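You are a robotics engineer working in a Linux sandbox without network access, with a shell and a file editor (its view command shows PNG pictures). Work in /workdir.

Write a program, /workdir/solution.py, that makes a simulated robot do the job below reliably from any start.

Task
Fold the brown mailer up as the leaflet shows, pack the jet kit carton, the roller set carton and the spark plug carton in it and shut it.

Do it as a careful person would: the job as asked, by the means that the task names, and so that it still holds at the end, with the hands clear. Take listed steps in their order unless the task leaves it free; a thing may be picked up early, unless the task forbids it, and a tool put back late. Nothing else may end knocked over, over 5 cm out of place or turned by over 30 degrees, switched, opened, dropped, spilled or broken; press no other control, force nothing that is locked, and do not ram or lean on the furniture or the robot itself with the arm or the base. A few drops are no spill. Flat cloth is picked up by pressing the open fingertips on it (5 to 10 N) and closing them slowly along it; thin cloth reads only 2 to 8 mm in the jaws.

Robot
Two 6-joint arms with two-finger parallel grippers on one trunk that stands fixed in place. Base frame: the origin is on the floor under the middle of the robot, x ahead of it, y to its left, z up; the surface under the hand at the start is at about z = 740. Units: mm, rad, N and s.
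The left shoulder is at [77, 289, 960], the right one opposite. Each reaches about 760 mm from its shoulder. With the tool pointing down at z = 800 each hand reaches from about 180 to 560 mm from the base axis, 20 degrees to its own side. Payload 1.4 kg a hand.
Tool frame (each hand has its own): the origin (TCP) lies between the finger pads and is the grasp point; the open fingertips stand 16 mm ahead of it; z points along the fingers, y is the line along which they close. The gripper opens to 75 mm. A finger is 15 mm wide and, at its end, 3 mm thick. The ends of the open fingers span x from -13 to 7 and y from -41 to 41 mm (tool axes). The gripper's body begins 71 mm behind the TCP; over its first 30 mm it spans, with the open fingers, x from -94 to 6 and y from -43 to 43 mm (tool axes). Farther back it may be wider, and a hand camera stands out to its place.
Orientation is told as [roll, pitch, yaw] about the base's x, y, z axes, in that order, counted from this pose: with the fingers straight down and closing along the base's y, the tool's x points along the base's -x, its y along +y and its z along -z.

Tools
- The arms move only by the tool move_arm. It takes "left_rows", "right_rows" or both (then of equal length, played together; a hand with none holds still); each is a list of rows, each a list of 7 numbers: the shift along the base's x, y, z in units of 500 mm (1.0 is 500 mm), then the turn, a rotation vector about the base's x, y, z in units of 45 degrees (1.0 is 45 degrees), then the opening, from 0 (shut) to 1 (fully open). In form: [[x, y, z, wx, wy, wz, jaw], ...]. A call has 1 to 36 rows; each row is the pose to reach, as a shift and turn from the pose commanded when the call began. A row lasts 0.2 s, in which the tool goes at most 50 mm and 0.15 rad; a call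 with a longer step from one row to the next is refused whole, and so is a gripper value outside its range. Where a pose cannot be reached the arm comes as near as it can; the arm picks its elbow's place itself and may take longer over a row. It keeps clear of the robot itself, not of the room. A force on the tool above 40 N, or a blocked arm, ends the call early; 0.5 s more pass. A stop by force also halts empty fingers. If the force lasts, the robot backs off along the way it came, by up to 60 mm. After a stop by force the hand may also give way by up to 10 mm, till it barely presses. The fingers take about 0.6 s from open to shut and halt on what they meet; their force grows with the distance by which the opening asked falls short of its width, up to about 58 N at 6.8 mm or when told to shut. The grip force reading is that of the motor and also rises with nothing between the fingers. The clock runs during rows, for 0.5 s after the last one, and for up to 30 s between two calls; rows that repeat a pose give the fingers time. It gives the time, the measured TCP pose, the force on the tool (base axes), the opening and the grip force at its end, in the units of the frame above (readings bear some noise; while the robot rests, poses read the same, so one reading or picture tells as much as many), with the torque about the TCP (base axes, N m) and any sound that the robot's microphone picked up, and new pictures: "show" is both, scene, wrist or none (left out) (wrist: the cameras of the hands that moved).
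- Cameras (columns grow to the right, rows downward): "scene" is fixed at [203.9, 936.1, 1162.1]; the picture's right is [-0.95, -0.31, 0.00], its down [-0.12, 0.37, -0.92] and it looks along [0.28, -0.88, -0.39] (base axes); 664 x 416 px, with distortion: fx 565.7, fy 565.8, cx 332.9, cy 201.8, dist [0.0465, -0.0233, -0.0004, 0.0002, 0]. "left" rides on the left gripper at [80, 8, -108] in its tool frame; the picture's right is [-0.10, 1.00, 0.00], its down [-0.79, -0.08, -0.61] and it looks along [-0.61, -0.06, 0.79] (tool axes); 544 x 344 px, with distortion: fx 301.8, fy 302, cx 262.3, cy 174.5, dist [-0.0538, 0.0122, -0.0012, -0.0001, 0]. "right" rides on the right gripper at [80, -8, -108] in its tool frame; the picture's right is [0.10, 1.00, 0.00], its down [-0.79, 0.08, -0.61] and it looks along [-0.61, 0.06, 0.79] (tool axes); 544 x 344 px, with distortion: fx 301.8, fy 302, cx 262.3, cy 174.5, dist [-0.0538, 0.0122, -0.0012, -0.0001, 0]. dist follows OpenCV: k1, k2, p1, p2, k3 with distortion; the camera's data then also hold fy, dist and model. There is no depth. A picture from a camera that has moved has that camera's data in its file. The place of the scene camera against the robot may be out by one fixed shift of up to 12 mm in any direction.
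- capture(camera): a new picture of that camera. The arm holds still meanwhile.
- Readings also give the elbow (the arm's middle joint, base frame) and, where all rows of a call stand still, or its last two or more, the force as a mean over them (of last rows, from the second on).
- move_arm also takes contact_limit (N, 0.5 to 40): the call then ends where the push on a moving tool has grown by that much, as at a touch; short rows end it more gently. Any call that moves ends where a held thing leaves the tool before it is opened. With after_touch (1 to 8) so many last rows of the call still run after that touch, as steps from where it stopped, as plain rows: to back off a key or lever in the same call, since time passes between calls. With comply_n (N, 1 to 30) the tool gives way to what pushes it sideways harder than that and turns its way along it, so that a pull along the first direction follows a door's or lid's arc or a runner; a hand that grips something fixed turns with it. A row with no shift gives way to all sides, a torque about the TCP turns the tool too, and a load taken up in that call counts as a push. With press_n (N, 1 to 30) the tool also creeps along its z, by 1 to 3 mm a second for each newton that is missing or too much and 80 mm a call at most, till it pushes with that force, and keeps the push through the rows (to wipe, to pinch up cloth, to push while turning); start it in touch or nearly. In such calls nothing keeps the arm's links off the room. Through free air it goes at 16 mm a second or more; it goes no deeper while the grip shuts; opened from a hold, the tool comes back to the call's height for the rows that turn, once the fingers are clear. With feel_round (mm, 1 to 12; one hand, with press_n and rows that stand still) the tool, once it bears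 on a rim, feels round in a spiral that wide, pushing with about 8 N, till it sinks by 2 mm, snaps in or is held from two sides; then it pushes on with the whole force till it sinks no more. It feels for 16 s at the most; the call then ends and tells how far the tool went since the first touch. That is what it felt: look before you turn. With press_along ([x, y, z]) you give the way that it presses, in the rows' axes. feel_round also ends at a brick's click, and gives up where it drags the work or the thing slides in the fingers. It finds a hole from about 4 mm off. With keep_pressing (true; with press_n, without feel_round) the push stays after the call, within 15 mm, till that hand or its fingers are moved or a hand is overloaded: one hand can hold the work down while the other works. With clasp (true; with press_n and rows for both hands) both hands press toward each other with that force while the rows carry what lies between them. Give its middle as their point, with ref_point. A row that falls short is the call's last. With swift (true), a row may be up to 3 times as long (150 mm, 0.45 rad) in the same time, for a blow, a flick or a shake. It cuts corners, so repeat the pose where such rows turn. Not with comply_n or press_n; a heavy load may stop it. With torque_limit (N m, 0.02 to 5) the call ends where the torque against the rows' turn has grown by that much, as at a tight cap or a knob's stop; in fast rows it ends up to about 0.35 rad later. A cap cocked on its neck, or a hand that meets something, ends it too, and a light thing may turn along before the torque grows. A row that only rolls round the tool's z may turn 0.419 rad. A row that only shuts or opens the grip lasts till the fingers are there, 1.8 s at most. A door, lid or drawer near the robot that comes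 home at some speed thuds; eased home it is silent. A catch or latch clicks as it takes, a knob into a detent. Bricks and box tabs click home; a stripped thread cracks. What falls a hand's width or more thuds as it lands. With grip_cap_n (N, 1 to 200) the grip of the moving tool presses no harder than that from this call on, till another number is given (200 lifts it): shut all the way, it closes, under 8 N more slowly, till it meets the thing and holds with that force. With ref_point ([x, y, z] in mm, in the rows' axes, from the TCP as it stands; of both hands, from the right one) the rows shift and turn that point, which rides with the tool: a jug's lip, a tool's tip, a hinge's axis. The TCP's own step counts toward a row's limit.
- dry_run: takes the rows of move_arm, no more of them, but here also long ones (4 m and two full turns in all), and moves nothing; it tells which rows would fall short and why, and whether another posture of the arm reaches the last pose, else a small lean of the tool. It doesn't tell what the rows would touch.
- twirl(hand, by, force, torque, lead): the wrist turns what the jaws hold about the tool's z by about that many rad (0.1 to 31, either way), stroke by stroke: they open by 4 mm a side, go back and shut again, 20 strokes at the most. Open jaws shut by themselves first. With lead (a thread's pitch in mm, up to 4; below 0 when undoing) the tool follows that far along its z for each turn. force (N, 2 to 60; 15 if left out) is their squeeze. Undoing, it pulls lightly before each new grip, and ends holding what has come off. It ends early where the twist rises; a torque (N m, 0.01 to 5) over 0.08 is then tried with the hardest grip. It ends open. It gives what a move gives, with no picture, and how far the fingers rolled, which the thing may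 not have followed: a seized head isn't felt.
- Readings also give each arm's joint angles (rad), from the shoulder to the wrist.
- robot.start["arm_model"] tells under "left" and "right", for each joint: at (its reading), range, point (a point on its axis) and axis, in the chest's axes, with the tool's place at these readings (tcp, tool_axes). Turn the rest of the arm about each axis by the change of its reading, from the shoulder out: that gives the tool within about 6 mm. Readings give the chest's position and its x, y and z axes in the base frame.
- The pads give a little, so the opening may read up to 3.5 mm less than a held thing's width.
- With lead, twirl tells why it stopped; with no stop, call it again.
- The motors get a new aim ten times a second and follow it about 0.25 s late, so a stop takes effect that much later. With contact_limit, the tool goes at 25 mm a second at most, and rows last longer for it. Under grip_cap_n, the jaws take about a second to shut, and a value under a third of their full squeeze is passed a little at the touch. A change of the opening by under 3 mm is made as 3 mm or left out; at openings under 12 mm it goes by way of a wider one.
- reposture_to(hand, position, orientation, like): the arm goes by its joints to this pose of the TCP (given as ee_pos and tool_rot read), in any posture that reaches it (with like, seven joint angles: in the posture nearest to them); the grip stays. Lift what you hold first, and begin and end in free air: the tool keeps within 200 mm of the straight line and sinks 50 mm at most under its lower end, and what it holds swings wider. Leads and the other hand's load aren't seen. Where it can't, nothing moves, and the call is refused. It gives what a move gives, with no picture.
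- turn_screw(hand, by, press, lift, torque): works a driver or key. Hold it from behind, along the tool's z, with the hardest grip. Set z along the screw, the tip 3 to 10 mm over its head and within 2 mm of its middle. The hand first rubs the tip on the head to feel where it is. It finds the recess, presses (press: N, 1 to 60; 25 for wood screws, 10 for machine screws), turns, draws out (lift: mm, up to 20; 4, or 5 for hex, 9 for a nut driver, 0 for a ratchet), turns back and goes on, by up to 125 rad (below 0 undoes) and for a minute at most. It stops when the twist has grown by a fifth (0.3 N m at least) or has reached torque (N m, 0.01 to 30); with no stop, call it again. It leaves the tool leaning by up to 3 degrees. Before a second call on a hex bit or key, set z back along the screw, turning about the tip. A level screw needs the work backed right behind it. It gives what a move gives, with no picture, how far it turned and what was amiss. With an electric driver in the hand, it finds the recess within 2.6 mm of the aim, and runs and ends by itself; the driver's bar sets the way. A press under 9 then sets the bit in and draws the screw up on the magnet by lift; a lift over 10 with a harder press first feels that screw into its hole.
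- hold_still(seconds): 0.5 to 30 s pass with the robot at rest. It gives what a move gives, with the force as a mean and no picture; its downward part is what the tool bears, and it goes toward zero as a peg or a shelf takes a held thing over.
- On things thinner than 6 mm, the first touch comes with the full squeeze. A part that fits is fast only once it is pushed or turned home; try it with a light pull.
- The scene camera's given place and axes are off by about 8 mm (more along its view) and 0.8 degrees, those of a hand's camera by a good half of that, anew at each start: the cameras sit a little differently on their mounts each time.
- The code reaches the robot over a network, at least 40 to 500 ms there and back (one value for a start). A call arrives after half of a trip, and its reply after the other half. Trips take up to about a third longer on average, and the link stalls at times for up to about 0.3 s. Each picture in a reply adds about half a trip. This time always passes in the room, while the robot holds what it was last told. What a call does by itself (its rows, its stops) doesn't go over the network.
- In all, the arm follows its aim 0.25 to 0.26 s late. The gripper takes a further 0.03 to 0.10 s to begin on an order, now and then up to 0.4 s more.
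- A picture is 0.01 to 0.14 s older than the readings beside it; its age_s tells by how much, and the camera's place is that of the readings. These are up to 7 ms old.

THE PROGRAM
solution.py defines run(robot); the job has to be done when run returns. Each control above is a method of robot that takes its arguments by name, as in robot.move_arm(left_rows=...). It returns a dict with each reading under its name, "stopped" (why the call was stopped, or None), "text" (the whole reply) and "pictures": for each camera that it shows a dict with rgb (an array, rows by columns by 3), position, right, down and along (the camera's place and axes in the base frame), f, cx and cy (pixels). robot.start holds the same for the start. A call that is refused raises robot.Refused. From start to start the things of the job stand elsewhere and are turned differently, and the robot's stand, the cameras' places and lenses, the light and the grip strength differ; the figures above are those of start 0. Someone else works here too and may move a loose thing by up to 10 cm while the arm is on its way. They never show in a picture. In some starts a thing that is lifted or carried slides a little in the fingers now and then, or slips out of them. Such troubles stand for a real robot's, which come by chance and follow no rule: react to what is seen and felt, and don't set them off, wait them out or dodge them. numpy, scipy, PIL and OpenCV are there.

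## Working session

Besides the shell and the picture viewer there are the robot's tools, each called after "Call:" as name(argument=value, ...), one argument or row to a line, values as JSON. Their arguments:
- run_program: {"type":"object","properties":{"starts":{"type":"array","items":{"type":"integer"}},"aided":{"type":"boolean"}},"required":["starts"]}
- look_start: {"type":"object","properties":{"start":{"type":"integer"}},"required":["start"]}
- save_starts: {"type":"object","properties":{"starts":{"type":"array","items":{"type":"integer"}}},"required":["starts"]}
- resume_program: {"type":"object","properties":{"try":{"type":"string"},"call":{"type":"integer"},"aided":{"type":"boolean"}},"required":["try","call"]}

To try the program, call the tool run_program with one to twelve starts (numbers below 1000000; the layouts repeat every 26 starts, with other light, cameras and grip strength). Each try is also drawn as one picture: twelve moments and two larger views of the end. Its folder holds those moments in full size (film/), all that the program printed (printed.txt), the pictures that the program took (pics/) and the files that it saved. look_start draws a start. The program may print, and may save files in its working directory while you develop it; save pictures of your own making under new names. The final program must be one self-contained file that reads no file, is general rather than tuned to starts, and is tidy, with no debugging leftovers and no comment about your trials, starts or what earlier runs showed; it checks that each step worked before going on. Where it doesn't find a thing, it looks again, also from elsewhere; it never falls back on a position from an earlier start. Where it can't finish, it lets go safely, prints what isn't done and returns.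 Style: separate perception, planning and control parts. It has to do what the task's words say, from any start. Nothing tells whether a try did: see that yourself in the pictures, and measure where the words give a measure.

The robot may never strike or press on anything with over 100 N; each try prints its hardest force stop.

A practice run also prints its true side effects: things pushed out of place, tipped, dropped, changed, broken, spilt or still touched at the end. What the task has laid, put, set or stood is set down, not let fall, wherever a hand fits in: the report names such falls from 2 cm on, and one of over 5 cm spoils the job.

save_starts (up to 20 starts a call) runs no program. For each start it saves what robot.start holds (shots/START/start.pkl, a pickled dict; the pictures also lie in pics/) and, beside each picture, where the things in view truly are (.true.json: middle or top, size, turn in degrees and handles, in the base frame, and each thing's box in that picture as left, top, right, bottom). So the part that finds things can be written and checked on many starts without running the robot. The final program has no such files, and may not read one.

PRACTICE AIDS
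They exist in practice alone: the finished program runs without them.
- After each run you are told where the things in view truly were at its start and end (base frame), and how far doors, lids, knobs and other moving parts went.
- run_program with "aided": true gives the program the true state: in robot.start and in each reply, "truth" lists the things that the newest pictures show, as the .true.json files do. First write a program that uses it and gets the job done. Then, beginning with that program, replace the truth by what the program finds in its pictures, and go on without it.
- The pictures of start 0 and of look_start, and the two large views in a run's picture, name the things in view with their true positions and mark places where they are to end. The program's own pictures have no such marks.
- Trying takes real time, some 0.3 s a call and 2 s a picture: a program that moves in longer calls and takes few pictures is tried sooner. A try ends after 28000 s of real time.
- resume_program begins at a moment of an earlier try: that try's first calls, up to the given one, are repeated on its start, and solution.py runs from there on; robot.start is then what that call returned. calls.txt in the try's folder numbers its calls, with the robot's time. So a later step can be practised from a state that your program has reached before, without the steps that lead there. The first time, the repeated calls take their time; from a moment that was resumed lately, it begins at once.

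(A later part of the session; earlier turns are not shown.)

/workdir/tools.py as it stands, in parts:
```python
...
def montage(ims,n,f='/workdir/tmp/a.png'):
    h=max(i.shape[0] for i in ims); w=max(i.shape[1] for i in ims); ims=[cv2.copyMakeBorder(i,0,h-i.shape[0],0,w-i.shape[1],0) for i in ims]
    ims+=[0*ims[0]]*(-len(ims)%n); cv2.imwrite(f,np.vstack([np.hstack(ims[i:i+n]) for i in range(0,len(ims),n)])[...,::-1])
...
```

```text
truly, parts that move: brown mailer left front ear turns from 90 (shut) to 0 (open) degrees: -0 at the start, -27.9 to 154.1 on the way, 89.8 at the end; brown mailer left outer wall turns from 90 (shut) to 0 (open) degrees: 0 at the start, 0 to 90.3 on the way, 89.7 at the end; brown mailer front wall turns from 90 (shut) to 0 (open) degrees: 0 at the start, 0 to 147.1 on the way, 89.3 at the end; brown mailer left wall top turns from 90 (shut) to 0 (open) degrees: 0 at the start, 0 to 99.8 on the way, 81.1 at the end; brown mailer left inner wall turns from 90 (shut) to 0 (open) degrees: 0 at the start, 0 to 110.8 on the way, 98.3 at the end; brown mailer left back ear turns from 90 (shut) to 0 (open) degrees: 0 at the start, -0.2 to 161.9 on the way, 89.6 at the end; brown mailer back wall turns from 90 (shut) to 0 (open) degrees: -0 at the start, -0 to 91.1 on the way, 90.8 at the end; brown mailer right front ear turns from 90 (shut) to 0 (open) degrees: -0 at the start, -27.9 to 149.4 on the way, 89.6 at the end
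The mailer is folded, packed and shut.

start 381: the program ran to its end; ended at 988 s after 522 calls; force stops 0; side effects: none; picture: runs/073_start381/film.png
truly, at the start (base frame, mm): brown mailer middle [382.0, -27.0, 741.0], turned -110.0 degrees; jet kit carton middle [361.0, 304.0, 748.0], turned -107.0 degrees; brown mailer inside top [386.0, -28.0, 743.0], turned -110.0 degrees; roller set carton middle [482.0, -363.0, 749.0], turned -48.0 degrees; spark plug carton middle [316.0, -407.0, 750.0], turned 142.0 degrees; brown mailer right inner wall middle [308.0, -233.0, 741.0], turned to 0.0 degrees (shut 90.0, open 0.0); brown mailer right wall top middle [321.0, -196.0, 741.0], turned to 0.0 degrees (shut 90.0, open 0.0); brown mailer right outer wall middle [335.0, -159.0, 741.0], turned to 0.0 degrees (shut 90.0, open 0.0); brown mailer right back ear middle [430.0, -180.0, 741.0], turned to 0.0 degrees (shut 90.0, open 0.0); brown mailer right front ear middle [248.0, -114.0, 741.0], turned to -0.0 degrees (shut 90.0, open 0.0); brown mailer front wall middle [290.0, 6.0, 741.0], turned to 0.0 degrees (shut 90.0, open 0.0); brown mailer left front ear middle [334.0, 126.0, 741.0], turned to -0.0 degrees (shut 90.0, open 0.0); brown mailer left outer wall middle [430.0, 105.0, 741.0], turned to 0.0 degrees (shut 90.0, open 0.0); brown mailer right lid wing middle [525.0, -205.0, 741.0], turned to 0.0 degrees (shut 90.0, open 0.0); brown mailer left wall top middle [443.0, 142.0, 741.0], turned to 0.0 degrees (shut 90.0, open 0.0); brown mailer left inner wall middle [456.0, 179.0, 741.0], turned to 0.0 degrees (shut 90.0, open 0.0)
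truly, at the end (base frame, mm): brown mailer right wall top middle [379.0, -110.0, 815.0], turned to 81.0 degrees (shut 90.0, open 0.0); brown mailer left wall top middle [388.0, 90.0, 815.0], turned to 81.0 degrees (shut 90.0, open 0.0); brown mailer right outer wall middle [379.0, -113.0, 778.0], turned to 89.7 degrees (shut 90.0, open 0.0); brown mailer right inner wall middle [379.0, -106.0, 780.0], turned to 98.4 degrees (shut 90.0, open 0.0); brown mailer right lid wing middle [381.0, -99.0, 785.0], turned to 96.6 degrees (shut 90.0, open 0.0); brown mailer left front ear middle [354.0, 92.0, 777.0], turned to 89.6 degrees (shut 90.0, open 0.0); brown mailer left outer wall middle [388.0, 94.0, 778.0], turned to 89.7 degrees (shut 90.0, open 0.0); brown mailer left inner wall middle [388.0, 87.0, 780.0], turned to 98.4 degrees (shut 90.0, open 0.0); brown mailer left lid wing middle [389.0, 79.0, 785.0], turned to 97.2 degrees (shut 90.0, open 0.0); brown mailer lid middle [384.0, -10.0, 812.0], turned to 91.2 degrees (shut 90.0, open 0.0); brown mailer front wall middle [322.0, -7.0, 778.0], turned to 89.3 degrees (shut 90.0, open 0.0); brown mailer tuck flap middle [325.0, -7.0, 777.0], turned to 88.5 degrees (shut 90.0, open 0.0); brown mailer back wall middle [444.0, -13.0, 778.0], turned to 91.0 degrees (shut 90.0, open 0.0)
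truly, parts that move: brown mailer right inner wall turns from 90 (shut) to 0 (open) degrees: 0 at the start, 0 to 109.2 on the way, 98.4 at the end; brown mailer right wall top turns from 90 (shut) to 0 (open) degrees: 0 at the start, 0 to 99.1 on the way, 81 at the end; brown mailer right outer wall turns from 90 (shut) to 0 (open) degrees: 0 at the start, 0 to 90.4 on the way, 89.7 at the end; brown mailer right back ear turns from 90 (shut) to 0 (open) degrees: 0 at the start, 0 to 164 on the way, 89.6 at the end; brown mailer right front ear turns from 90 (shut) to 0 (open) degrees: -0 at the start, -27.9 to 148.4 on the way, 89.6 at the end; brown mailer front wall turns from 90 (shut) to 0 (open) degrees: 0 at the start, 0 to 147.2 on the way, 89.3 at the end; brown mailer left front ear turns from 90 (shut) to 0 (open) degrees: -0 at the start, -27.9 to 149.5 on the way, 89.6 at the end; brown mailer left outer wall turns from 90 (shut) to 0 (open) degrees: 0 at the start, 0 to 90.4 on the way, 89.7 at the end
The mailer is folded, packed and shut.

start 382: the program ran to its end; ended at 1159 s after 540 calls; force stops 0; side effects: none; picture: runs/073_start382/film.png
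truly, at the start (base frame, mm): brown mailer middle [360.0, 131.0, 741.0], turned -63.0 degrees; jet kit carton middle [396.0, 401.0, 748.0], turned 168.0 degrees; brown mailer inside top [363.0, 133.0, 743.0], turned -63.0 degrees; roller set carton middle [420.0, -262.0, 749.0], turned -119.0 degrees; spark plug carton middle [346.0, -331.0, 750.0], turned -67.0 degrees; brown mailer left outer wall middle [296.0, 256.0, 741.0], turned to 0.0 degrees (shut 90.0, open 0.0); brown mailer right front ear middle [332.0, -27.0, 741.0], turned to -0.0 degrees (shut 90.0, open 0.0); brown mailer back wall middle [447.0, 176.0, 741.0], turned to -0.0 degrees (shut 90.0, open 0.0); brown mailer left back ear middle [388.0, 289.0, 741.0], turned to 0.0 degrees (shut 90.0, open 0.0); brown mailer left wall top middle [278.0, 291.0, 741.0], turned to 0.0 degrees (shut 90.0, open 0.0); brown mailer front wall middle [273.0, 86.0, 741.0], turned to 0.0 degrees (shut 90.0, open 0.0); brown mailer left front ear middle [216.0, 201.0, 741.0], turned to -0.0 degrees (shut 90.0, open 0.0); brown mailer right inner wall middle [459.0, -64.0, 741.0], turned to 0.0 degrees (shut 90.0, open 0.0); brown mailer right wall top middle [442.0, -29.0, 741.0], turned to 0.0 degrees (shut 90.0, open 0.0); brown mailer left inner wall middle [260.0, 326.0, 741.0], turned to 0.0 degrees (shut 90.0, open 0.0); brown mailer right outer wall middle [424.0, 6.0, 741.0], turned to 0.0 degrees (shut 90.0, open 0.0)
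truly, at the end (base frame, mm): brown mailer right wall top middle [356.0, -101.0, 815.0], turned to 81.2 degrees (shut 90.0, open 0.0); brown mailer left wall top middle [360.0, 100.0, 815.0], turned to 81.3 degrees (shut 90.0, open 0.0); brown mailer left front ear middle [326.0, 100.0, 777.0], turned to 89.7 degrees (shut 90.0, open 0.0); brown mailer right outer wall middle [356.0, -104.0, 778.0], turned to 89.7 degrees (shut 90.0, open 0.0); brown mailer left outer wall middle [361.0, 103.0, 778.0], turned to 89.7 degrees (shut 90.0, open 0.0); brown mailer right inner wall middle [357.0, -97.0, 780.0], turned to 98.2 degrees (shut 90.0, open 0.0); brown mailer left inner wall middle [360.0, 96.0, 780.0], turned to 98.1 degrees (shut 90.0, open 0.0); brown mailer right lid wing middle [358.0, -89.0, 785.0], turned to 96.7 degrees (shut 90.0, open 0.0); brown mailer left lid wing middle [361.0, 88.0, 785.0], turned to 97.8 degrees (shut 90.0, open 0.0); brown mailer lid middle [359.0, -1.0, 812.0], turned to 91.2 degrees (shut 90.0, open 0.0); brown mailer front wall middle [297.0, 1.0, 778.0], turned to 89.3 degrees (shut 90.0, open 0.0); brown mailer tuck flap middle [300.0, 1.0, 777.0], turned to 88.5 degrees (shut 90.0, open 0.0); brown mailer back wall middle [419.0, -2.0, 778.0], turned to 91.0 degrees (shut 90.0, open 0.0)
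truly, parts that move: brown mailer left outer wall turns from 90 (shut) to 0 (open) degrees: 0 at the start, 0 to 90.4 on the way, 89.7 at the end; brown mailer right front ear turns from 90 (shut) to 0 (open) degrees: -0 at the start, -27.9 to 149.4 on the way, 89.6 at the end; brown mailer back wall turns from 90 (shut) to 0 (open) degrees: -0 at the start, -0 to 91.1 on the way, 91 at the end; brown mailer left back ear turns from 90 (shut) to 0 (open) degrees: 0 at the start, 0 to 162 on the way, 89.6 at the end; brown mailer left wall top turns from 90 (shut) to 0 (open) degrees: 0 at the start, 0 to 99.5 on the way, 81.3 at the end; brown mailer front wall turns from 90 (shut) to 0 (open) degrees: 0 at the start, 0 to 147.1 on the way, 89.3 at the end; brown mailer left front ear turns from 90 (shut) to 0 (open) degrees: -0 at the start, -27.9 to 152.9 on the way, 89.7 at the end; brown mailer right inner wall turns from 90 (shut) to 0 (open) degrees: 0 at the start, 0 to 109.6 on the way, 98.2 at the end
The mailer is folded, packed and shut.

start 383: the program ran to its end; ended at 980 s after 498 calls; force stops 0; side effects: none; picture: runs/073_start383/film.png
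truly, at the start (base frame, mm): brown mailer middle [411.0, 5.0, 741.0], turned -116.0 degrees; jet kit carton middle [367.0, 418.0, 748.0], turned 32.0 degrees; brown mailer inside top [415.0, 4.0, 743.0], turned -116.0 degrees; roller set carton middle [513.0, -265.0, 749.0], turned -37.0 degrees; spark plug carton middle [420.0, -312.0, 750.0], turned -68.0 degrees; brown mailer front wall middle [323.0, 48.0, 741.0], turned to 0.0 degrees (shut 90.0, open 0.0); brown mailer left front ear middle [380.0, 163.0, 741.0], turned to -0.0 degrees (shut 90.0, open 0.0); brown mailer right wall top middle [332.0, -156.0, 741.0], turned to 0.0 degrees (shut 90.0, open 0.0); brown mailer right outer wall middle [350.0, -120.0, 741.0], turned to 0.0 degrees (shut 90.0, open 0.0); brown mailer right inner wall middle [315.0, -191.0, 741.0], turned to 0.0 degrees (shut 90.0, open 0.0); brown mailer right front ear middle [268.0, -67.0, 741.0], turned to -0.0 degrees (shut 90.0, open 0.0); brown mailer left outer wall middle [473.0, 131.0, 741.0], turned to 0.0 degrees (shut 90.0, open 0.0); brown mailer right back ear middle [442.0, -152.0, 741.0], turned to 0.0 degrees (shut 90.0, open 0.0); brown mailer left wall top middle [490.0, 167.0, 741.0], turned to 0.0 degrees (shut 90.0, open 0.0); brown mailer left inner wall middle [508.0, 202.0, 741.0], turned to 0.0 degrees (shut 90.0, open 0.0); brown mailer back wall middle [499.0, -38.0, 741.0], turned to -0.0 degrees (shut 90.0, open 0.0)
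truly, at the end (base frame, mm): brown mailer left wall top middle [372.0, 100.0, 815.0], turned to 82.6 degrees (shut 90.0, open 0.0); brown mailer right wall top middle [373.0, -100.0, 815.0], turned to 83.6 degrees (shut 90.0, open 0.0); brown mailer left front ear middle [338.0, 100.0, 777.0], turned to 89.6 degrees (shut 90.0, open 0.0); brown mailer left outer wall middle [372.0, 103.0, 778.0], turned to 89.7 degrees (shut 90.0, open 0.0); brown mailer right outer wall middle [373.0, -104.0, 778.0], turned to 89.7 degrees (shut 90.0, open 0.0); brown mailer left inner wall middle [372.0, 96.0, 779.0], turned to 96.8 degrees (shut 90.0, open 0.0); brown mailer left lid wing middle [373.0, 88.0, 785.0], turned to 98.5 degrees (shut 90.0, open 0.0); brown mailer right inner wall middle [373.0, -97.0, 779.0], turned to 95.8 degrees (shut 90.0, open 0.0); brown mailer right lid wing middle [375.0, -89.0, 785.0], turned to 97.7 degrees (shut 90.0, open 0.0); brown mailer lid middle [373.0, 0.0, 812.0], turned to 91.2 degrees (shut 90.0, open 0.0); brown mailer front wall middle [311.0, -1.0, 778.0], turned to 89.3 degrees (shut 90.0, open 0.0); brown mailer tuck flap middle [314.0, -1.0, 777.0], turned to 88.5 degrees (shut 90.0, open 0.0); brown mailer back wall middle [434.0, 0.0, 778.0], turned to 91.0 degrees (shut 90.0, open 0.0)
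truly, parts that move: brown mailer front wall turns from 90 (shut) to 0 (open) degrees: 0 at the start, 0 to 147.1 on the way, 89.3 at the end; brown mailer left front ear turns from 90 (shut) to 0 (open) degrees: -0 at the start, -27.9 to 149.5 on the way, 89.6 at the end; brown mailer right wall top turns from 90 (shut) to 0 (open) degrees: 0 at the start, 0 to 99 on the way, 83.6 at the end; brown mailer right outer wall turns from 90 (shut) to 0 (open) degrees: 0 at the start, 0 to 90.4 on the way, 89.7 at the end; brown mailer right inner wall turns from 90 (shut) to 0 (open) degrees: 0 at the start, 0 to 109.5 on the way, 95.8 at the end; brown mailer right front ear turns from 90 (shut) to 0 (open) degrees: -0 at the start, -27.9 to 152.8 on the way, 89.6 at the end; brown mailer left outer wall turns from 90 (shut) to 0 (open) degrees: 0 at the start, 0 to 90.4 on the way, 89.7 at the end; brown mailer right back ear turns from 90 (shut) to 0 (open) degrees: 0 at the start, -0.2 to 164.3 on the way, 89.6 at the end
The mailer is folded, packed and shut.

start 384: the program ran to its end; ended at 1167 s after 591 calls; force stops 0; side effects: none; picture: runs/073_start384/film.png
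truly, at the start (base frame, mm): brown mailer middle [341.0, -22.0, 741.0], turned -76.0 degrees; jet kit carton middle [339.0, 283.0, 748.0], turned -114.0 degrees; brown mailer inside top [344.0, -21.0, 743.0], turned -76.0 degrees; roller set carton middle [414.0, -410.0, 749.0], turned 117.0 degrees; spark plug carton middle [322.0, -420.0, 750.0], turned -60.0 degrees; brown mailer left front ear middle [217.0, 79.0, 741.0], turned to -0.0 degrees (shut 90.0, open 0.0); brown mailer right inner wall middle [392.0, -235.0, 741.0], turned to 0.0 degrees (shut 90.0, open 0.0); brown mailer front wall middle [246.0, -45.0, 741.0], turned to 0.0 degrees (shut 90.0, open 0.0); brown mailer left outer wall middle [308.0, 114.0, 741.0], turned to 0.0 degrees (shut 90.0, open 0.0); brown mailer right wall top middle [383.0, -197.0, 741.0], turned to 0.0 degrees (shut 90.0, open 0.0); brown mailer left wall top middle [298.0, 153.0, 741.0], turned to 0.0 degrees (shut 90.0, open 0.0); brown mailer right outer wall middle [373.0, -158.0, 741.0], turned to 0.0 degrees (shut 90.0, open 0.0); brown mailer right front ear middle [276.0, -169.0, 741.0], turned to -0.0 degrees (shut 90.0, open 0.0); brown mailer left inner wall middle [289.0, 191.0, 741.0], turned to 0.0 degrees (shut 90.0, open 0.0); brown mailer left back ear middle [405.0, 125.0, 741.0], turned to 0.0 degrees (shut 90.0, open 0.0); brown mailer back wall middle [436.0, 1.0, 741.0], turned to -0.0 degrees (shut 90.0, open 0.0)
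truly, at the end (base frame, mm): brown mailer left wall top middle [376.0, 114.0, 815.0], turned to 81.0 degrees (shut 90.0, open 0.0); brown mailer left front ear middle [342.0, 113.0, 777.0], turned to 89.6 degrees (shut 90.0, open 0.0); brown mailer right wall top middle [383.0, -86.0, 815.0], turned to 81.4 degrees (shut 90.0, open 0.0); brown mailer left outer wall middle [376.0, 117.0, 778.0], turned to 89.7 degrees (shut 90.0, open 0.0); brown mailer left inner wall middle [376.0, 110.0, 780.0], turned to 98.4 degrees (shut 90.0, open 0.0); brown mailer left lid wing middle [378.0, 102.0, 785.0], turned to 97.8 degrees (shut 90.0, open 0.0); brown mailer right outer wall middle [383.0, -90.0, 778.0], turned to 89.7 degrees (shut 90.0, open 0.0); brown mailer right inner wall middle [383.0, -82.0, 780.0], turned to 97.9 degrees (shut 90.0, open 0.0); brown mailer right lid wing middle [384.0, -76.0, 785.0], turned to 95.1 degrees (shut 90.0, open 0.0); brown mailer lid middle [380.0, 14.0, 812.0], turned to 91.3 degrees (shut 90.0, open 0.0); brown mailer front wall middle [318.0, 12.0, 778.0], turned to 89.4 degrees (shut 90.0, open 0.0); brown mailer tuck flap middle [321.0, 12.0, 777.0], turned to 88.4 degrees (shut 90.0, open 0.0); brown mailer back wall middle [440.0, 16.0, 778.0], turned to 90.9 degrees (shut 90.0, open 0.0)
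truly, parts that move: brown mailer left front ear turns from 90 (shut) to 0 (open) degrees: -0 at the start, -27.9 to 150.2 on the way, 89.6 at the end; brown mailer right inner wall turns from 90 (shut) to 0 (open) degrees: 0 at the start, 0 to 108.8 on the way, 97.9 at the end; brown mailer front wall turns from 90 (shut) to 0 (open) degrees: 0 at the start, 0 to 147.1 on the way, 89.4 at the end; brown mailer left outer wall turns from 90 (shut) to 0 (open) degrees: 0 at the start, 0 to 90.3 on the way, 89.7 at the end; brown mailer right wall top turns from 90 (shut) to 0 (open) degrees: 0 at the start, 0 to 99.3 on the way, 81.4 at the end; brown mailer left wall top turns from 90 (shut) to 0 (open) degrees: 0 at the start, 0 to 99.6 on the way, 81 at the end; brown mailer right outer wall turns from 90 (shut) to 0 (open) degrees: 0 at the start, 0 to 90.3 on the way, 89.7 at the end; brown mailer right front ear turns from 90 (shut) to 0 (open) degrees: -0 at the start, -27.9 to 148.5 on the way, 89.6 at the end
Trying again to pack the roller set carton: the roller set carton has moved.
Trying again to pack the roller set carton: the roller set carton has moved.
Trying again to shut the lid: the lid does not stay shut.
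Trying again to shut the lid: the lid does not stay shut.
The mailer is folded, packed and shut.
```

```bash
cd /workdir && ls runs/073_start367/pics | tail -50 | tr '\n' ' '; echo; ls runs/073_start367/pics | wc -l; grep -n capture runs/073_start367/calls.txt | tail -42 | cut -c1-60 | awk '{printf "%s | ", $0}'; echo; ls runs/073_start384/pics | tail -20 | tr '\n' ' '
```

```text
473_right.json 473_right.png 478_left.json 478_left.png 479_right.json 479_right.png 480_scene.json 480_scene.png 485_right.json 485_right.png 488_scene.json 488_scene.png 490_right.json 490_right.png 494_left.json 494_left.png 495_right.json 495_right.png 496_scene.json 496_scene.png 501_right.json 501_right.png 504_scene.json 504_scene.png 506_right.json 506_right.png 510_left.json 510_left.png 511_right.json 511_right.png 512_scene.json 512_scene.png 517_right.json 517_right.png 520_scene.json 520_scene.png 522_right.json 522_right.png 526_left.json 526_left.png 527_right.json 527_right.png 528_scene.json 528_scene.png 532_right.json 532_right.png 534_scene.json 534_scene.png 536_right.json 536_right.png 
292
370:370 729.3 s capture | 374:374 735.9 s capture | 383:383 750.0 s capture | 384:384 750.1 s capture | 385:385 750.2 s capture | 389:389 762.0 s capture | 394:394 768.5 s capture | 395:395 768.6 s capture | 396:396 768.7 s capture | 400:400 780.1 s capture | 411:411 799.5 s capture | 412:412 799.6 s capture | 413:413 799.7 s capture | 417:417 815.8 s capture | 429:429 831.8 s capture | 430:430 831.9 s capture | 431:431 832.0 s capture | 435:435 851.7 s capture | 440:440 858.6 s capture | 441:441 858.7 s capture | 442:442 858.8 s capture | 447:447 879.6 s capture | 450:450 881.3 s capture | 452:452 888.0 s capture | 456:456 895.2 s capture | 457:457 895.3 s capture | 458:458 895.4 s capture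 | 463:463 917.4 s capture | 466:466 919.1 s capture | 468:468 925.7 s capture | 472:472 932.9 s capture | 473:473 933.0 s capture | 474:474 933.1 s capture | 479:479 953.6 s capture | 482:482 955.2 s capture | 484:484 961.9 s capture | 488:488 969.0 s capture | 489:489 969.1 s capture | 490:490 969.2 s capture | 494:494 989.9 s capture | 496:496 991.0 s capture | 498:498 997.6 s capture | 
560_scene.json 560_scene.png 590_left.json 590_left.png 591_right.json 591_right.png 592_scene.json 592_scene.png 596_left.json 596_left.png 597_right.json 597_right.png 598_scene.json 598_scene.png 627_left.json 627_left.png 628_right.json 628_right.png 629_scene.json 629_scene.png 
```

```bash
cd /workdir && cat > t35.py <<'E'
import sys,cv2,glob,numpy as np
from tools import montage
run=sys.argv[1]; ims=[]
for n in sys.argv[3:]:
    f=glob.glob(f'runs/{run}/pics/{n}_*.png')[0]; im=cv2.imread(f)[...,::-1].copy(); im=cv2.resize(im,(544,344)); cv2.putText(im,f.split('/')[-1],(3,14),0,.5,(255,255,0)); ims.append(im)
montage(ims,int(sys.argv[2]))
E
ls runs/073_start367/pics | grep png | tail -34 | head -10 | tr '\n' ' '; python3 t35.py 073_start367 2 473 485 490 501
```

```text
434_scene.png 438_right.png 449_left.png 450_right.png 451_scene.png 455_right.png 467_left.png 468_right.png 469_scene.png 473_right.png 
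```

View /workdir/tmp/a.png

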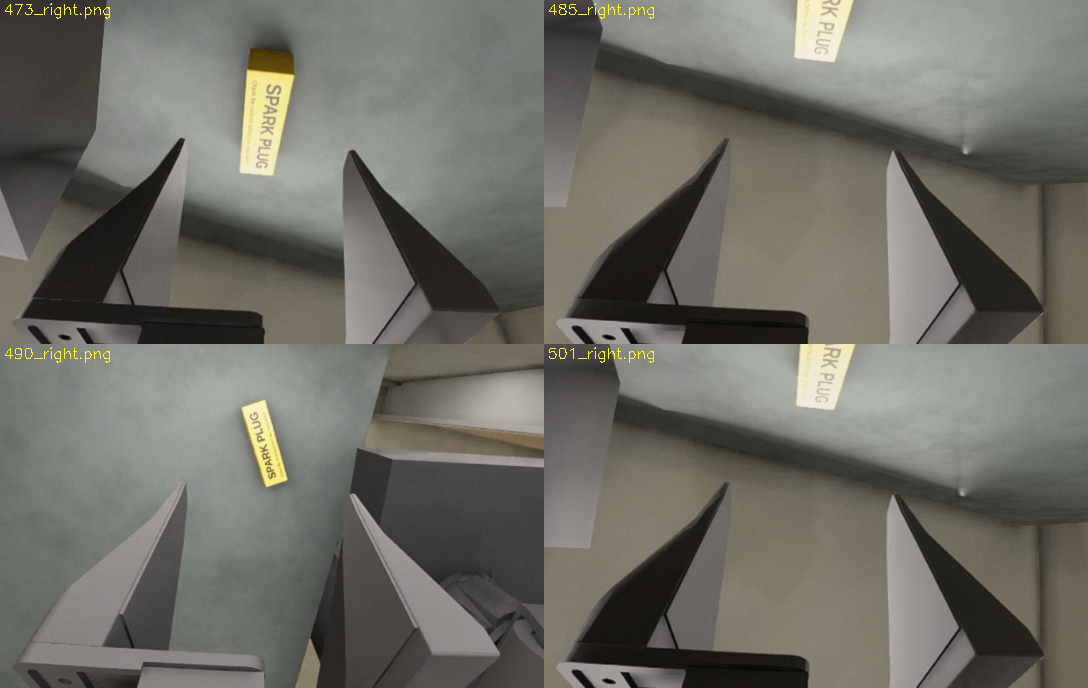

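```bash
cd /workdir && sed -n 1,75p src/30_view.py; cat runs/073_start367/pics/473_right.json | cut -c1-600; sed -n 1,15p tools.py | cut -c1-220; ls t*.py | tr '\n' ' '; grep -l "find_carton" t*.py
```

```text
# ======================================================================================================
# Perception
# ======================================================================================================

def nominal_camera(picture):
    axes = np.array([picture["right"], picture["down"], picture["along"]]).T
    return np.array(picture["position"], float), rot(rotvec(axes))


def balanced(rgb, grey_part):
    """A picture without its colour cast, as judged from a part that is mostly grey."""
    colours = np.log(rgb[grey_part].reshape(-1, 3) + 3.0)
    cast = np.median(colours - colours.mean(1, keepdims=True), 0)
    return np.clip(rgb * np.exp(-np.clip(cast, -0.15, 0.15)), 0, 255).round().astype(np.uint8)


def log_colour(rgb, blur):
    return np.log(cv2.GaussianBlur(rgb.astype(np.float32), (0, 0), blur) + 10)


class View:
    """A picture and the place of its camera."""

    def __init__(self, camera, reading):
        picture = reading["pictures"][camera]
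        self.camera, self.reading = camera, {**reading, "pictures": None}
        self.rgb = balanced(picture["rgb"], np.s_[-40::4, 130:450:4] if camera in HANDS else np.s_[::8, ::8])
        self.eye, self.axes = nominal_camera(picture)
        self.size = np.array(self.rgb.shape[1::-1])
        self.focal = vec(picture["f"], picture.get("fy", picture["f"]))
        self.centre = vec(picture["cx"], picture["cy"])
        self.distortion = np.array(picture.get("dist", np.zeros(5)), float)
        self.hidden = np.zeros(self.rgb.shape[:2], np.uint8)

    def project(self, points, eye=None, axes=None):
        """Pixels of base-frame points, and whether they lie in the picture."""
        if eye is None:
            eye, axes = self.eye, self.axes
        local = (points - eye) @ axes
        depth = np.maximum(local[..., 2], 5.0)
        x, y = local[..., 0] / depth, local[..., 1] / depth
        k1, k2, p1, p2, _ = self.distortion
        r = np.minimum(x * x + y * y, 2.5)
        scale = 1 + k1 * r + k2 * r * r + 2 * np.clip(p1 * y + p2 * x, -0.01, 0.01)
        pixels = np.stack([x * scale + p2 * r, y * scale + p1 * r], -1) * self.focal + self.centre
        return pixels, (depth > 20) & (pixels > 3).all(-1) & (pixels < self.size - 4).all(-1)

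    def on_plane(self, pixels, z):
        """Where the rays through pixels meet the level z."""
        matrix = np.array([[self.focal[0], 0, self.centre[0]], [0, self.focal[1], self.centre[1]], [0, 0, 1]])
        flat = cv2.undistortPoints(np.array(pixels, float).reshape(-1, 1, 2), matrix, self.distortion)[:, 0]
        rays = at_height(flat, 1) @ self.axes.T
        return self.eye + rays * ((z - self.eye[2]) / np.minimum(rays[:, 2:], -1e-3))

    def register(self, arms, scene_camera):
        """Takes the camera's calibrated place, and marks the pixels that the robot covers."""
        arm = arms.get(self.camera)
        self.eye, self.axes = arm.camera(arm.joints(self.reading)) if arm else scene_camera
        pixels = np.mgrid[2:self.size[0]:4, 2:self.size[1]:4].T
        trunk = np.any([(np.abs(self.on_plane(pixels, z)[:, :2]) < TRUNK[:2] + 8).all(1) & (self.eye[2] > z)
                        for z in TRUNK_LEVEL + vec(-30, 0, 36)], 0)
        self.hidden = cv2.resize(trunk.reshape(pixels.shape[:2]).astype(np.uint8), self.size.tolist())
        for arm in arms.values():
            position, tool, joints, _ = arm.chain(arm.joints(self.reading))
            pieces = [piece @ tool.T + position for piece in hand_shape(self.reading[arm.name + "_opening"])]
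            if arm.name != self.camera:
                pieces += [piece @ tool.T + position for piece in WRIST_SHAPE]
                pieces += [centre + cuboid(*[(-36, 36)] * 3) for link in np.linspace(joints[1:4], joints[2:5], 7)
                           for centre in link]
            for piece in pieces:
                if (unit(piece - self.eye) @ self.axes[:, 2]).min() > 0.15:
                    hull = cv2.convexHull(self.project(piece)[0].astype(np.int32))
                    cv2.fillConvexPoly(self.hidden, hull, 1)
                    cv2.polylines(self.hidden, [hull], True, 1, 11)
        return self
{"position": [179.2, -315.8, 898.3], "right": [0.8513, 0.5234, -0.0365], "down": [0.3323, -0.484, 0.8095], "along": [0.4061, -0.7012, -0.5859], "f": 301.8, "cx": 262.3, "cy": 174.5, "fy": 302.0, "dist": [-0.0538, 0.0122, -0.0012, -0.0001, 0], "model": "radial", "age_s": 0.109}
import sys,pickle,glob; sys.path.insert(0,'/workdir')
from main import *
import main as M
np.set_printoptions(precision=1,suppress=True,linewidth=200)
def log(run): return pickle.load(open(f'/workdir/runs/{run}/log.pkl','rb'))
def views(run):
    out=[]
    with open(f'/workdir/runs/{run}/views.pkl','rb') as f:
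        while True:
            try: d=pickle.load(f)
            except EOFError: return out
            d['pic']['rgb']=cv2.imdecode(d['pic']['rgb'],1)
            if 'r' not in d: d['r']={**{h+'_joint angles':np.insert(d['joints'] if h==d['cam'] else d['q'][h],2,0) for h in HANDS},'left_opening':75,'right_opening':75}
            v=View(d['cam'],dict(d['r'],pictures={d['cam']:d['pic']})); v.d=d; out.append(v)
def runs(p): return [r.split('/')[-1] for r in sorted(glob.glob(f'/workdir/runs/{p}*'))]
t1.py t10.py t11.py t12.py t13.py t14.py t15.py t16.py t17.py t18.py t19.py t2.py t20.py t21.py t22.py t23.py t24.py t25.py t26.py t27.py t28.py t29.py t3.py t30.py t31.py t32.py t33.py t34.py t35.py t4.py t5.py t6.py t7.py t8.py t9.py tab.py tools.py t21.py
```

```bash
cd /workdir && python3 t35.py 073_start384 3 558 559 560 590 591 592 627 628 629 && cp tmp/a.png tmp/b.png
```

```text
(no output)
```

View /workdir/tmp/b.png

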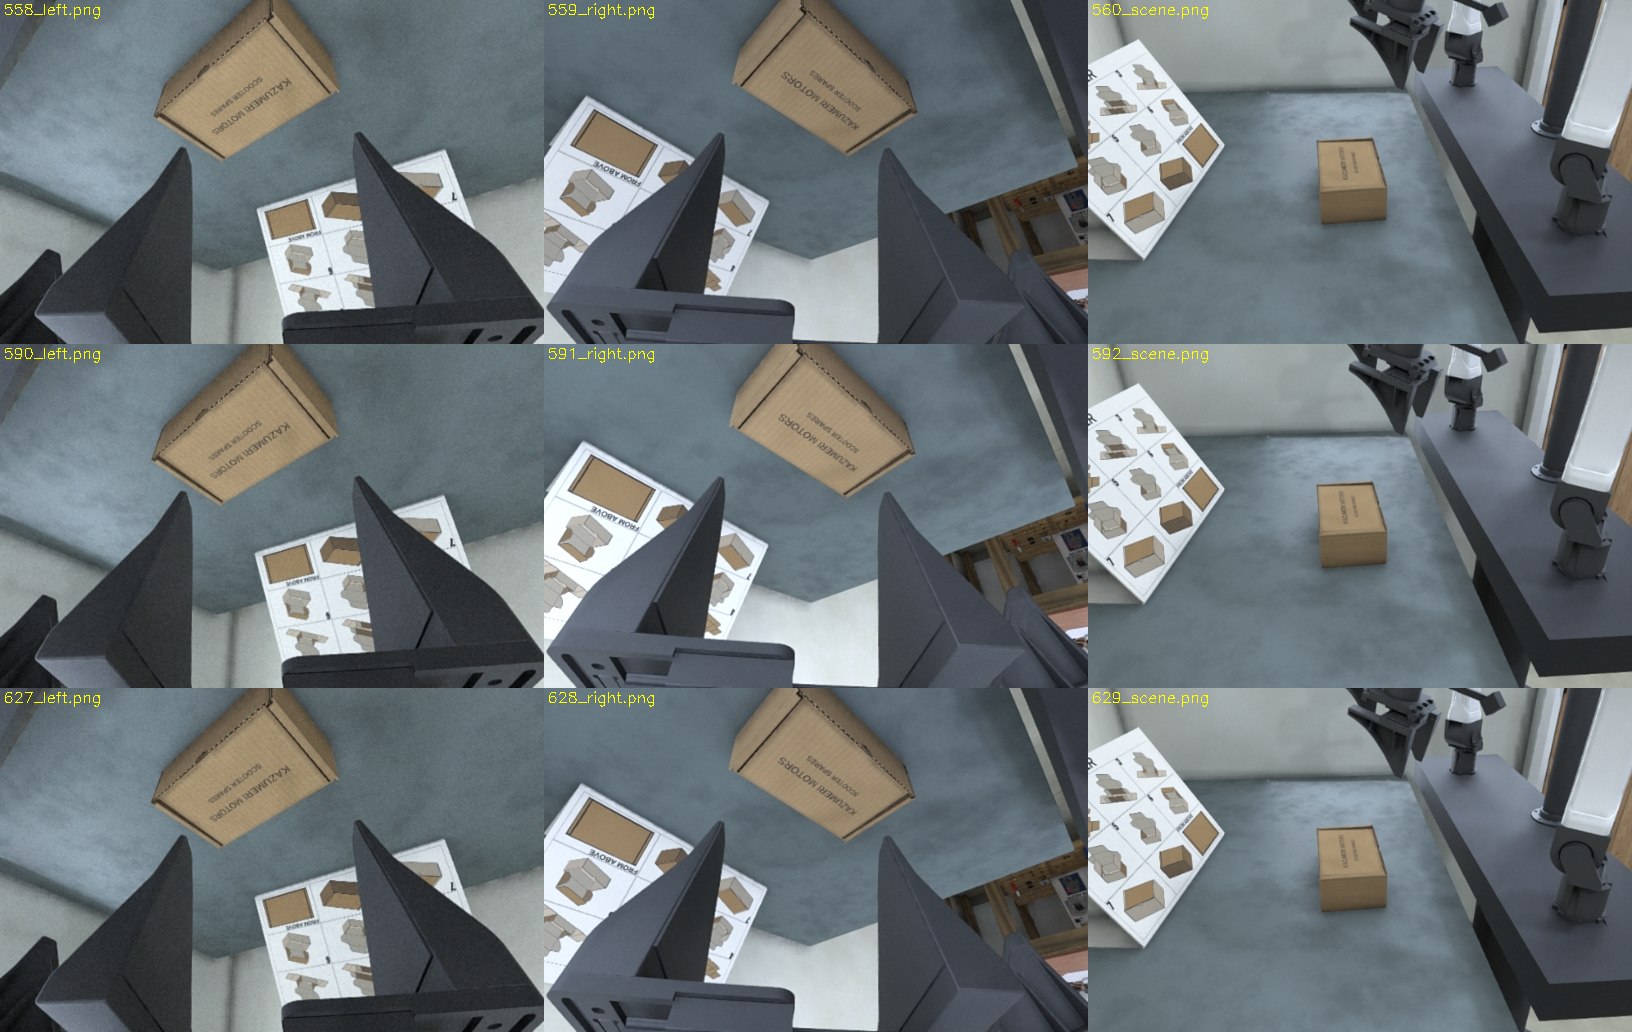

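```bash
cd /workdir && cat src/40_fit.py; cat t21.py
```

```text
def inside(polygon, point):
    return cv2.pointPolygonTest(polygon.astype(np.float32), tuple(map(float, point)), False) >= 0


def edge_samples():
    """Points along all cuts and creases: their panel, flat place and outward way, and which lie on cuts."""
    rows = []
    for index, panel in enumerate(PANELS.values()):
        for point, outward in zip(*border_samples(panel.shape, 6.0)):
            beyond = [name for name, other in PANELS.items() if inside(other.shape, point + outward)]
            if inside(OUTLINE, point - 2 * outward) and beyond in ([], [panel.parent]):
                rows.append((index, vec(*point, CARD / 2), vec(*outward, 0), not beyond))
    return tuple(map(np.array, zip(*rows)))


EDGE_PANELS, EDGE_POINTS, EDGE_OUTWARD, EDGE_IS_CUT = edge_samples()
PANEL_SIDES = np.array([np.resize(ConvexHull(panel.shape).equations, (8, 3)) for panel in PANELS.values()], np.float32)
PANEL_CORNERS = np.array([at_height(panel.shape.take(range(8), 0, mode="clip"), CARD / 2) for panel in PANELS.values()])


def first_hits(eye, rays, turns, shifts):
    """How far rays go before they meet a panel."""
    origin = np.einsum("pi,pij->pj", eye - shifts, turns)[..., None].astype(np.float32)
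    local = (turns.transpose(0, 2, 1) @ rays.T).astype(np.float32)
    reach = (CARD / 2 - origin[:, 2]) / (local[:, 2] + 1e-9)
    beyond = PANEL_SIDES[..., :2] @ (origin[:, :2] + reach[:, None] * local[:, :2]) + PANEL_SIDES[..., 2:]
    return np.where((beyond.max(1) < 0) & (reach > 0), reach, np.inf).min(0)


Matches = namedtuple("Matches", "samples pixels across shift strength outline")


class CardEvidence:
    """What one view shows of the card: where it is brown, where the brown ends and where dark lines run."""

    def __init__(self, view):
        self.view = view
        colour = log_colour(view.rgb, 1.0)
        warmth, redness = colour[..., 0] - colour[..., 2], colour[..., 0] - colour[..., 1]
        brown = np.clip(np.minimum(warmth / 0.3, (redness + 0.03) / 0.14), 0, 1) * (warmth < 0.3 + 2.5 * redness)
        votes = (2 * brown - 1.1) * (view.hidden == 0) * (np.abs(warmth - 0.2) < 0.5) * (redness > -0.25)
        self.votes = cv2.resize(votes, None, fx=0.5, fy=0.5, interpolation=cv2.INTER_AREA)
        self.slope = np.dstack(np.gradient(warmth + redness)[::-1])
        down, right = np.gradient(log_colour(view.rgb, 1.1).mean(2))
        self.bend = np.dstack([np.gradient(right, axis=1), 2 * np.gradient(right, axis=0), np.gradient(down, axis=0)])

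    def overlap(self, polygons):
        """Brown minus other pixels under the polygons."""
        mask = np.zeros(self.votes.shape, np.uint8)
        pixels = np.round(8 * np.clip(self.view.project(polygons)[0], -2000, 2000) - 4).astype(np.int32)
        for polygon in pixels:
            cv2.fillConvexPoly(mask, polygon, 1, shift=4)
        return 4 * float(self.votes[mask > 0].sum())

    def match(self, turns, shifts, reach):
        """Looks, within reach pixels, for each edge that should be visible."""
        view, turn = self.view, turns[EDGE_PANELS]
        points = np.einsum("nij,nj->ni", turn, EDGE_POINTS) + shifts[EDGE_PANELS]
        outward = np.einsum("nij,nj->ni", turn, EDGE_OUTWARD)
        distance, rays = np.linalg.norm(points - view.eye, axis=1), unit(points - view.eye)
        tangents = np.cross(outward, turn[..., 2])
        aside = unit(np.cross(rays, tangents))
        aside *= np.where((aside * outward).sum(1) < 0, -1, 1)[:, None]
        pixels, seen, across = image_normals(view, points, tangents, aside)
        k = np.nonzero(seen & (np.abs((rays * tangents).sum(1)) < 0.93))[0]
        k = k[first_hits(view.eye, rays[k], turns, shifts) > distance[k] - 2]
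        outline = np.isinf(first_hits(view.eye, unit(rays[k] + 0.012 * aside[k]), turns, shifts))
        bulge = (EDGE_IS_CUT[k] & outline) * np.abs((aside[k] * turn[k, :, 2]).sum(1)) * CARD / 2
        pixels, across = pixels[k] + across[k] * (bulge * view.focal[0] / distance[k])[:, None], across[k]
        offsets = np.arange(-reach - 1, reach + 1.1)
        probes = pixels[:, None] + offsets[:, None] * across[:, None]
        x, y = across.T
        steps = np.einsum("nki,ni->nk", pick(self.slope, probes), -across) / 0.07
        lines = np.einsum("nki,ni->nk", pick(self.bend, probes), np.c_[x * x, x * y, y * y]) / 0.03
        shift, strength = strongest(np.where(outline[:, None], steps, lines) * (1 - 0.4 * (offsets / offsets[0]) ** 2),
                                    offsets)
        return Matches(k, pixels, across, shift, np.clip(1.5 * strength - 0.5, 0, 1), outline)


class MailerFit:
    """Fits the mailer's state (pose, tilt and folds) to a few views, starting from what is expected."""

    NAMES = ["pose"] * 3 + ["tilt", *list(PANELS)[1:]]
    RANGES = {"tilt": (0, 36), "wall": (0, 105), "ear": (-36, 130), "lid": (-30, 94), "tuck": (-6, 115),
              "top": (0, 95), "wing": (-6, 125)}
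    # Shapes that a run of folds takes, from the one named on.
    SHAPES = {"lid": [(-10, 65), (15, 65), (30, 68), (50, 68), (65, 75), (90, 90)],
              **{side + " outer wall": [(23, 0, 0), (52, 0, 0), (52, 48, 65), (90, 82, 98)] for side in HANDS}}
    LOCKED = {"front wall": 90, "back wall": 89.7, "{} front ear": 90, "{} back ear": 90,
              "{} outer wall": 90, "{} wall top": 83, "{} inner wall": 97}

    def __init__(self, views, expected, moved):
        self.evidence = [CardEvidence(view) for view in views]
        self.expected = np.r_[expected.pose, expected.tilt, list(expected.angle.values())[1:]]
        self.moved = [self.NAMES.index(name) for name in moved if name != "pose"]
        self.spread = np.r_[15, 15, 5, 0.2 if expected.tilt < 2 else 2, np.full(len(PANELS) - 1, 2.0)]
        self.spread[self.moved] = 15

    def prior(self, state):
        """What is expected and within what spread; a locked side wall makes the box rigid."""
        expected, spread = self.expected.copy(), self.spread.copy()
        for side in filter(self.mailer(state).locked, HANDS):
            rigid = [self.NAMES.index(name.format(side)) for name in self.LOCKED]
            expected[rigid], spread[rigid] = list(self.LOCKED.values()), 0.15
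        return expected, spread

    @staticmethod
    def mailer(state):
        mailer = Mailer(state[:3])
        mailer.tilt = state[3]
        mailer.angle.update(zip(list(PANELS)[1:], state[4:]))
        return mailer

    def frames(self, state):
        return tuple(map(np.array, zip(*self.mailer(state).frames().values())))

    def overlap(self, state):
        turns, shifts = self.frames(state)
        polygons = PANEL_CORNERS @ turns.transpose(0, 2, 1) + shifts[:, None]
        return sum(evidence.overlap(polygons) for evidence in self.evidence)

    def score(self, state):
        """How well a state explains the brown area and the edges; no edge counts twice."""
        score, frames = self.overlap(state) / 60, self.frames(state)
        for evidence in self.evidence:
            found = evidence.match(*frames, 2)
            cells = (found.pixels + found.shift[:, None] * found.across) // 7 @ [1, 1000]
            _, members, counts = np.unique(cells, return_inverse=True, return_counts=True)
            due = np.where(found.outline, 0.6, np.where(EDGE_IS_CUT[found.samples], 0.35, 0.15))
            score += ((found.strength - due) / counts[members]).sum()
        return score - np.log1p(((state - self.expected) / self.spread) ** 2).sum()

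    def slide(self, state, steps):
        """Climbs to the pose at which the mailer covers most of the brown."""
        best = self.overlap(state)
        for step in steps:
            for _ in range(12):
                trials = state + np.pad(np.r_[np.eye(3), -np.eye(3)] * step * [1, 1, 0.4], ((0, 0), (0, len(PANELS))))
                overlaps = [self.overlap(trial) for trial in trials]
                if max(overlaps) <= best:
                    break
                state, best = trials[np.argmax(overlaps)], max(overlaps)
        return state

    def scan(self, state, index):
        """Tries one fold through its whole range."""
        angles = np.r_[state[index], np.arange(*self.RANGES[self.NAMES[index].split()[-1]], 3.0)]
        trials = np.tile(state, (len(angles), 1))
        trials[:, index] = angles
        if self.NAMES[index] == "tilt" and state[5] < 40:
            trials = np.r_[trials, trials + np.outer(angles - state[5], np.eye(len(state))[5])]
        shapes = [np.r_[state[:index], shape, state[index + len(shape):]]
                  for shape in self.SHAPES.get(self.NAMES[index], [])]
        return max([*trials, *shapes], key=self.score)

    def refine(self, state, reaches):
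        """Draws the model's edges onto those seen; each camera may turn a little.  Also gives the agreement."""
        count, (expected, spread) = len(state), self.prior(state)
        prior = np.diag(1 / np.r_[spread, np.full(2 * len(self.evidence), 0.8)] ** 2)
        nudges = np.zeros(2 * len(self.evidence))

        def points(at):
            turns, shifts = self.frames(at)
            return np.einsum("nij,nj->ni", turns[EDGE_PANELS], EDGE_POINTS) + shifts[EDGE_PANELS]

        for reach in reaches:
            varied = np.array([points(at) for at in np.r_[[state], state + 0.1 * np.eye(count)]])
            matches = [evidence.match(*self.frames(state), reach) for evidence in self.evidence]
            rows = []
            for i, (evidence, found) in enumerate(zip(self.evidence, matches)):
                pixels = evidence.view.project(varied[:, found.samples])[0]
                rows.append(np.c_[10 * ((pixels[1:] - pixels[0]) * found.across).sum(2).T,
                                  np.kron(np.eye(len(matches))[i], found.across)])
            jacobian, found = np.vstack(rows), Matches(*map(np.concatenate, zip(*matches)))
            trust = found.strength * np.where(found.outline | EDGE_IS_CUT[found.samples], 1, 0.3)
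            change = np.r_[np.zeros(count), nudges]
            for scale in np.maximum(reach * vec(0.6, 0.4, 0.25, 0.25), 0.9):
                miss = found.shift - jacobian @ change
                weights = trust / (2 * scale * (1 + (miss / scale) ** 2 / 2)) ** 2
                change = np.linalg.solve(jacobian.T @ (weights[:, None] * jacobian) + prior,
                                         jacobian.T @ (weights * found.shift) + prior[:, :count] @ (expected - state))
            state, nudges = state + change[:count], change[count:]
        agreeing = found.outline & (found.strength > 0.3) & (np.abs(miss) < 2)
        return state, agreeing.sum() / (found.outline.sum() + 10)

    def solve(self, start=None):
        state = self.slide(self.expected if start is None else start, (8, 3))
        for reaches in ((9, 6, 4), (5, 3, 3)):
            for index in self.moved:
                state = self.scan(state, index)
            state, agreement = self.refine(state, reaches)
        return state, agreement

    def search(self):
        """Fits from the likeliest poses far round the expected one."""
        offsets = np.mgrid[-120:121:30, -120:121:30, -30:31:15].reshape(3, -1).T
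        trials = sorted(self.expected + np.pad(offsets, ((0, 0), (0, len(PANELS)))), key=self.overlap)
        starts = [self.expected] + [self.refine(self.slide(trial, (15, 6)), (12, 8, 5))[0] for trial in trials[-4:]]
        return self.solve(self.solve(max(starts, key=self.score))[0])


def fit_mailer(views, expected, moved):
    """The mailer as the views show it, and the share of its outline that they confirm."""
    state, agreement = MailerFit(views, expected, moved).solve()
    if agreement < 0.82:
        wide = MailerFit(views, expected, MailerFit.NAMES)
        state, agreement = max((state, agreement), wide.search(), key=lambda fit: wide.score(fit[0]))
    return MailerFit.mailer(state), agreement


from tools import *
for r in [x for p in sys.argv[1:] for x in runs(p)]:
    L,V=calviews(r); C=L['colours']; o=[]; n=0
    if 'left' not in C: continue
    def err(c,t): return None if c is None else (round(np.linalg.norm(c.pose[:2]-t['centre'][:2])),round(wrap(c.pose[2]-t['yaw'],180)),c.size==CARTONS[c.name].size)
    S=[v for v in V if v.d['tag'].startswith('find') and v.camera in HANDS and 9<v.d['call']<=53]
    for k in CARTONS:
        t=S[-1].d['truth'].get(k+' carton'); e=t and err(find_carton(S,C,k),t)
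        if not e or e[0]>12 or not e[2]: o.append(('survey',k[:3],e))
        for v in V:
            t=v.d['truth'].get(k+' carton')
            if v.camera in HANDS and t and t['call']==v.d['call'] and v.d['tag'].startswith(('pack','bring')) and np.linalg.norm(v.eye-t['centre'])<215 and np.abs(v.project(vec(*t['centre']))[0]-[262,80]).max()<60:
                e=err(find_carton([v],C,k),t); n+=1
                if not e or e[0]>8 or abs(e[1])>4 or not e[2]: o.append((v.d['call'],k[:3],e))
    print(r[9:],n,o or '',end='; ')
```

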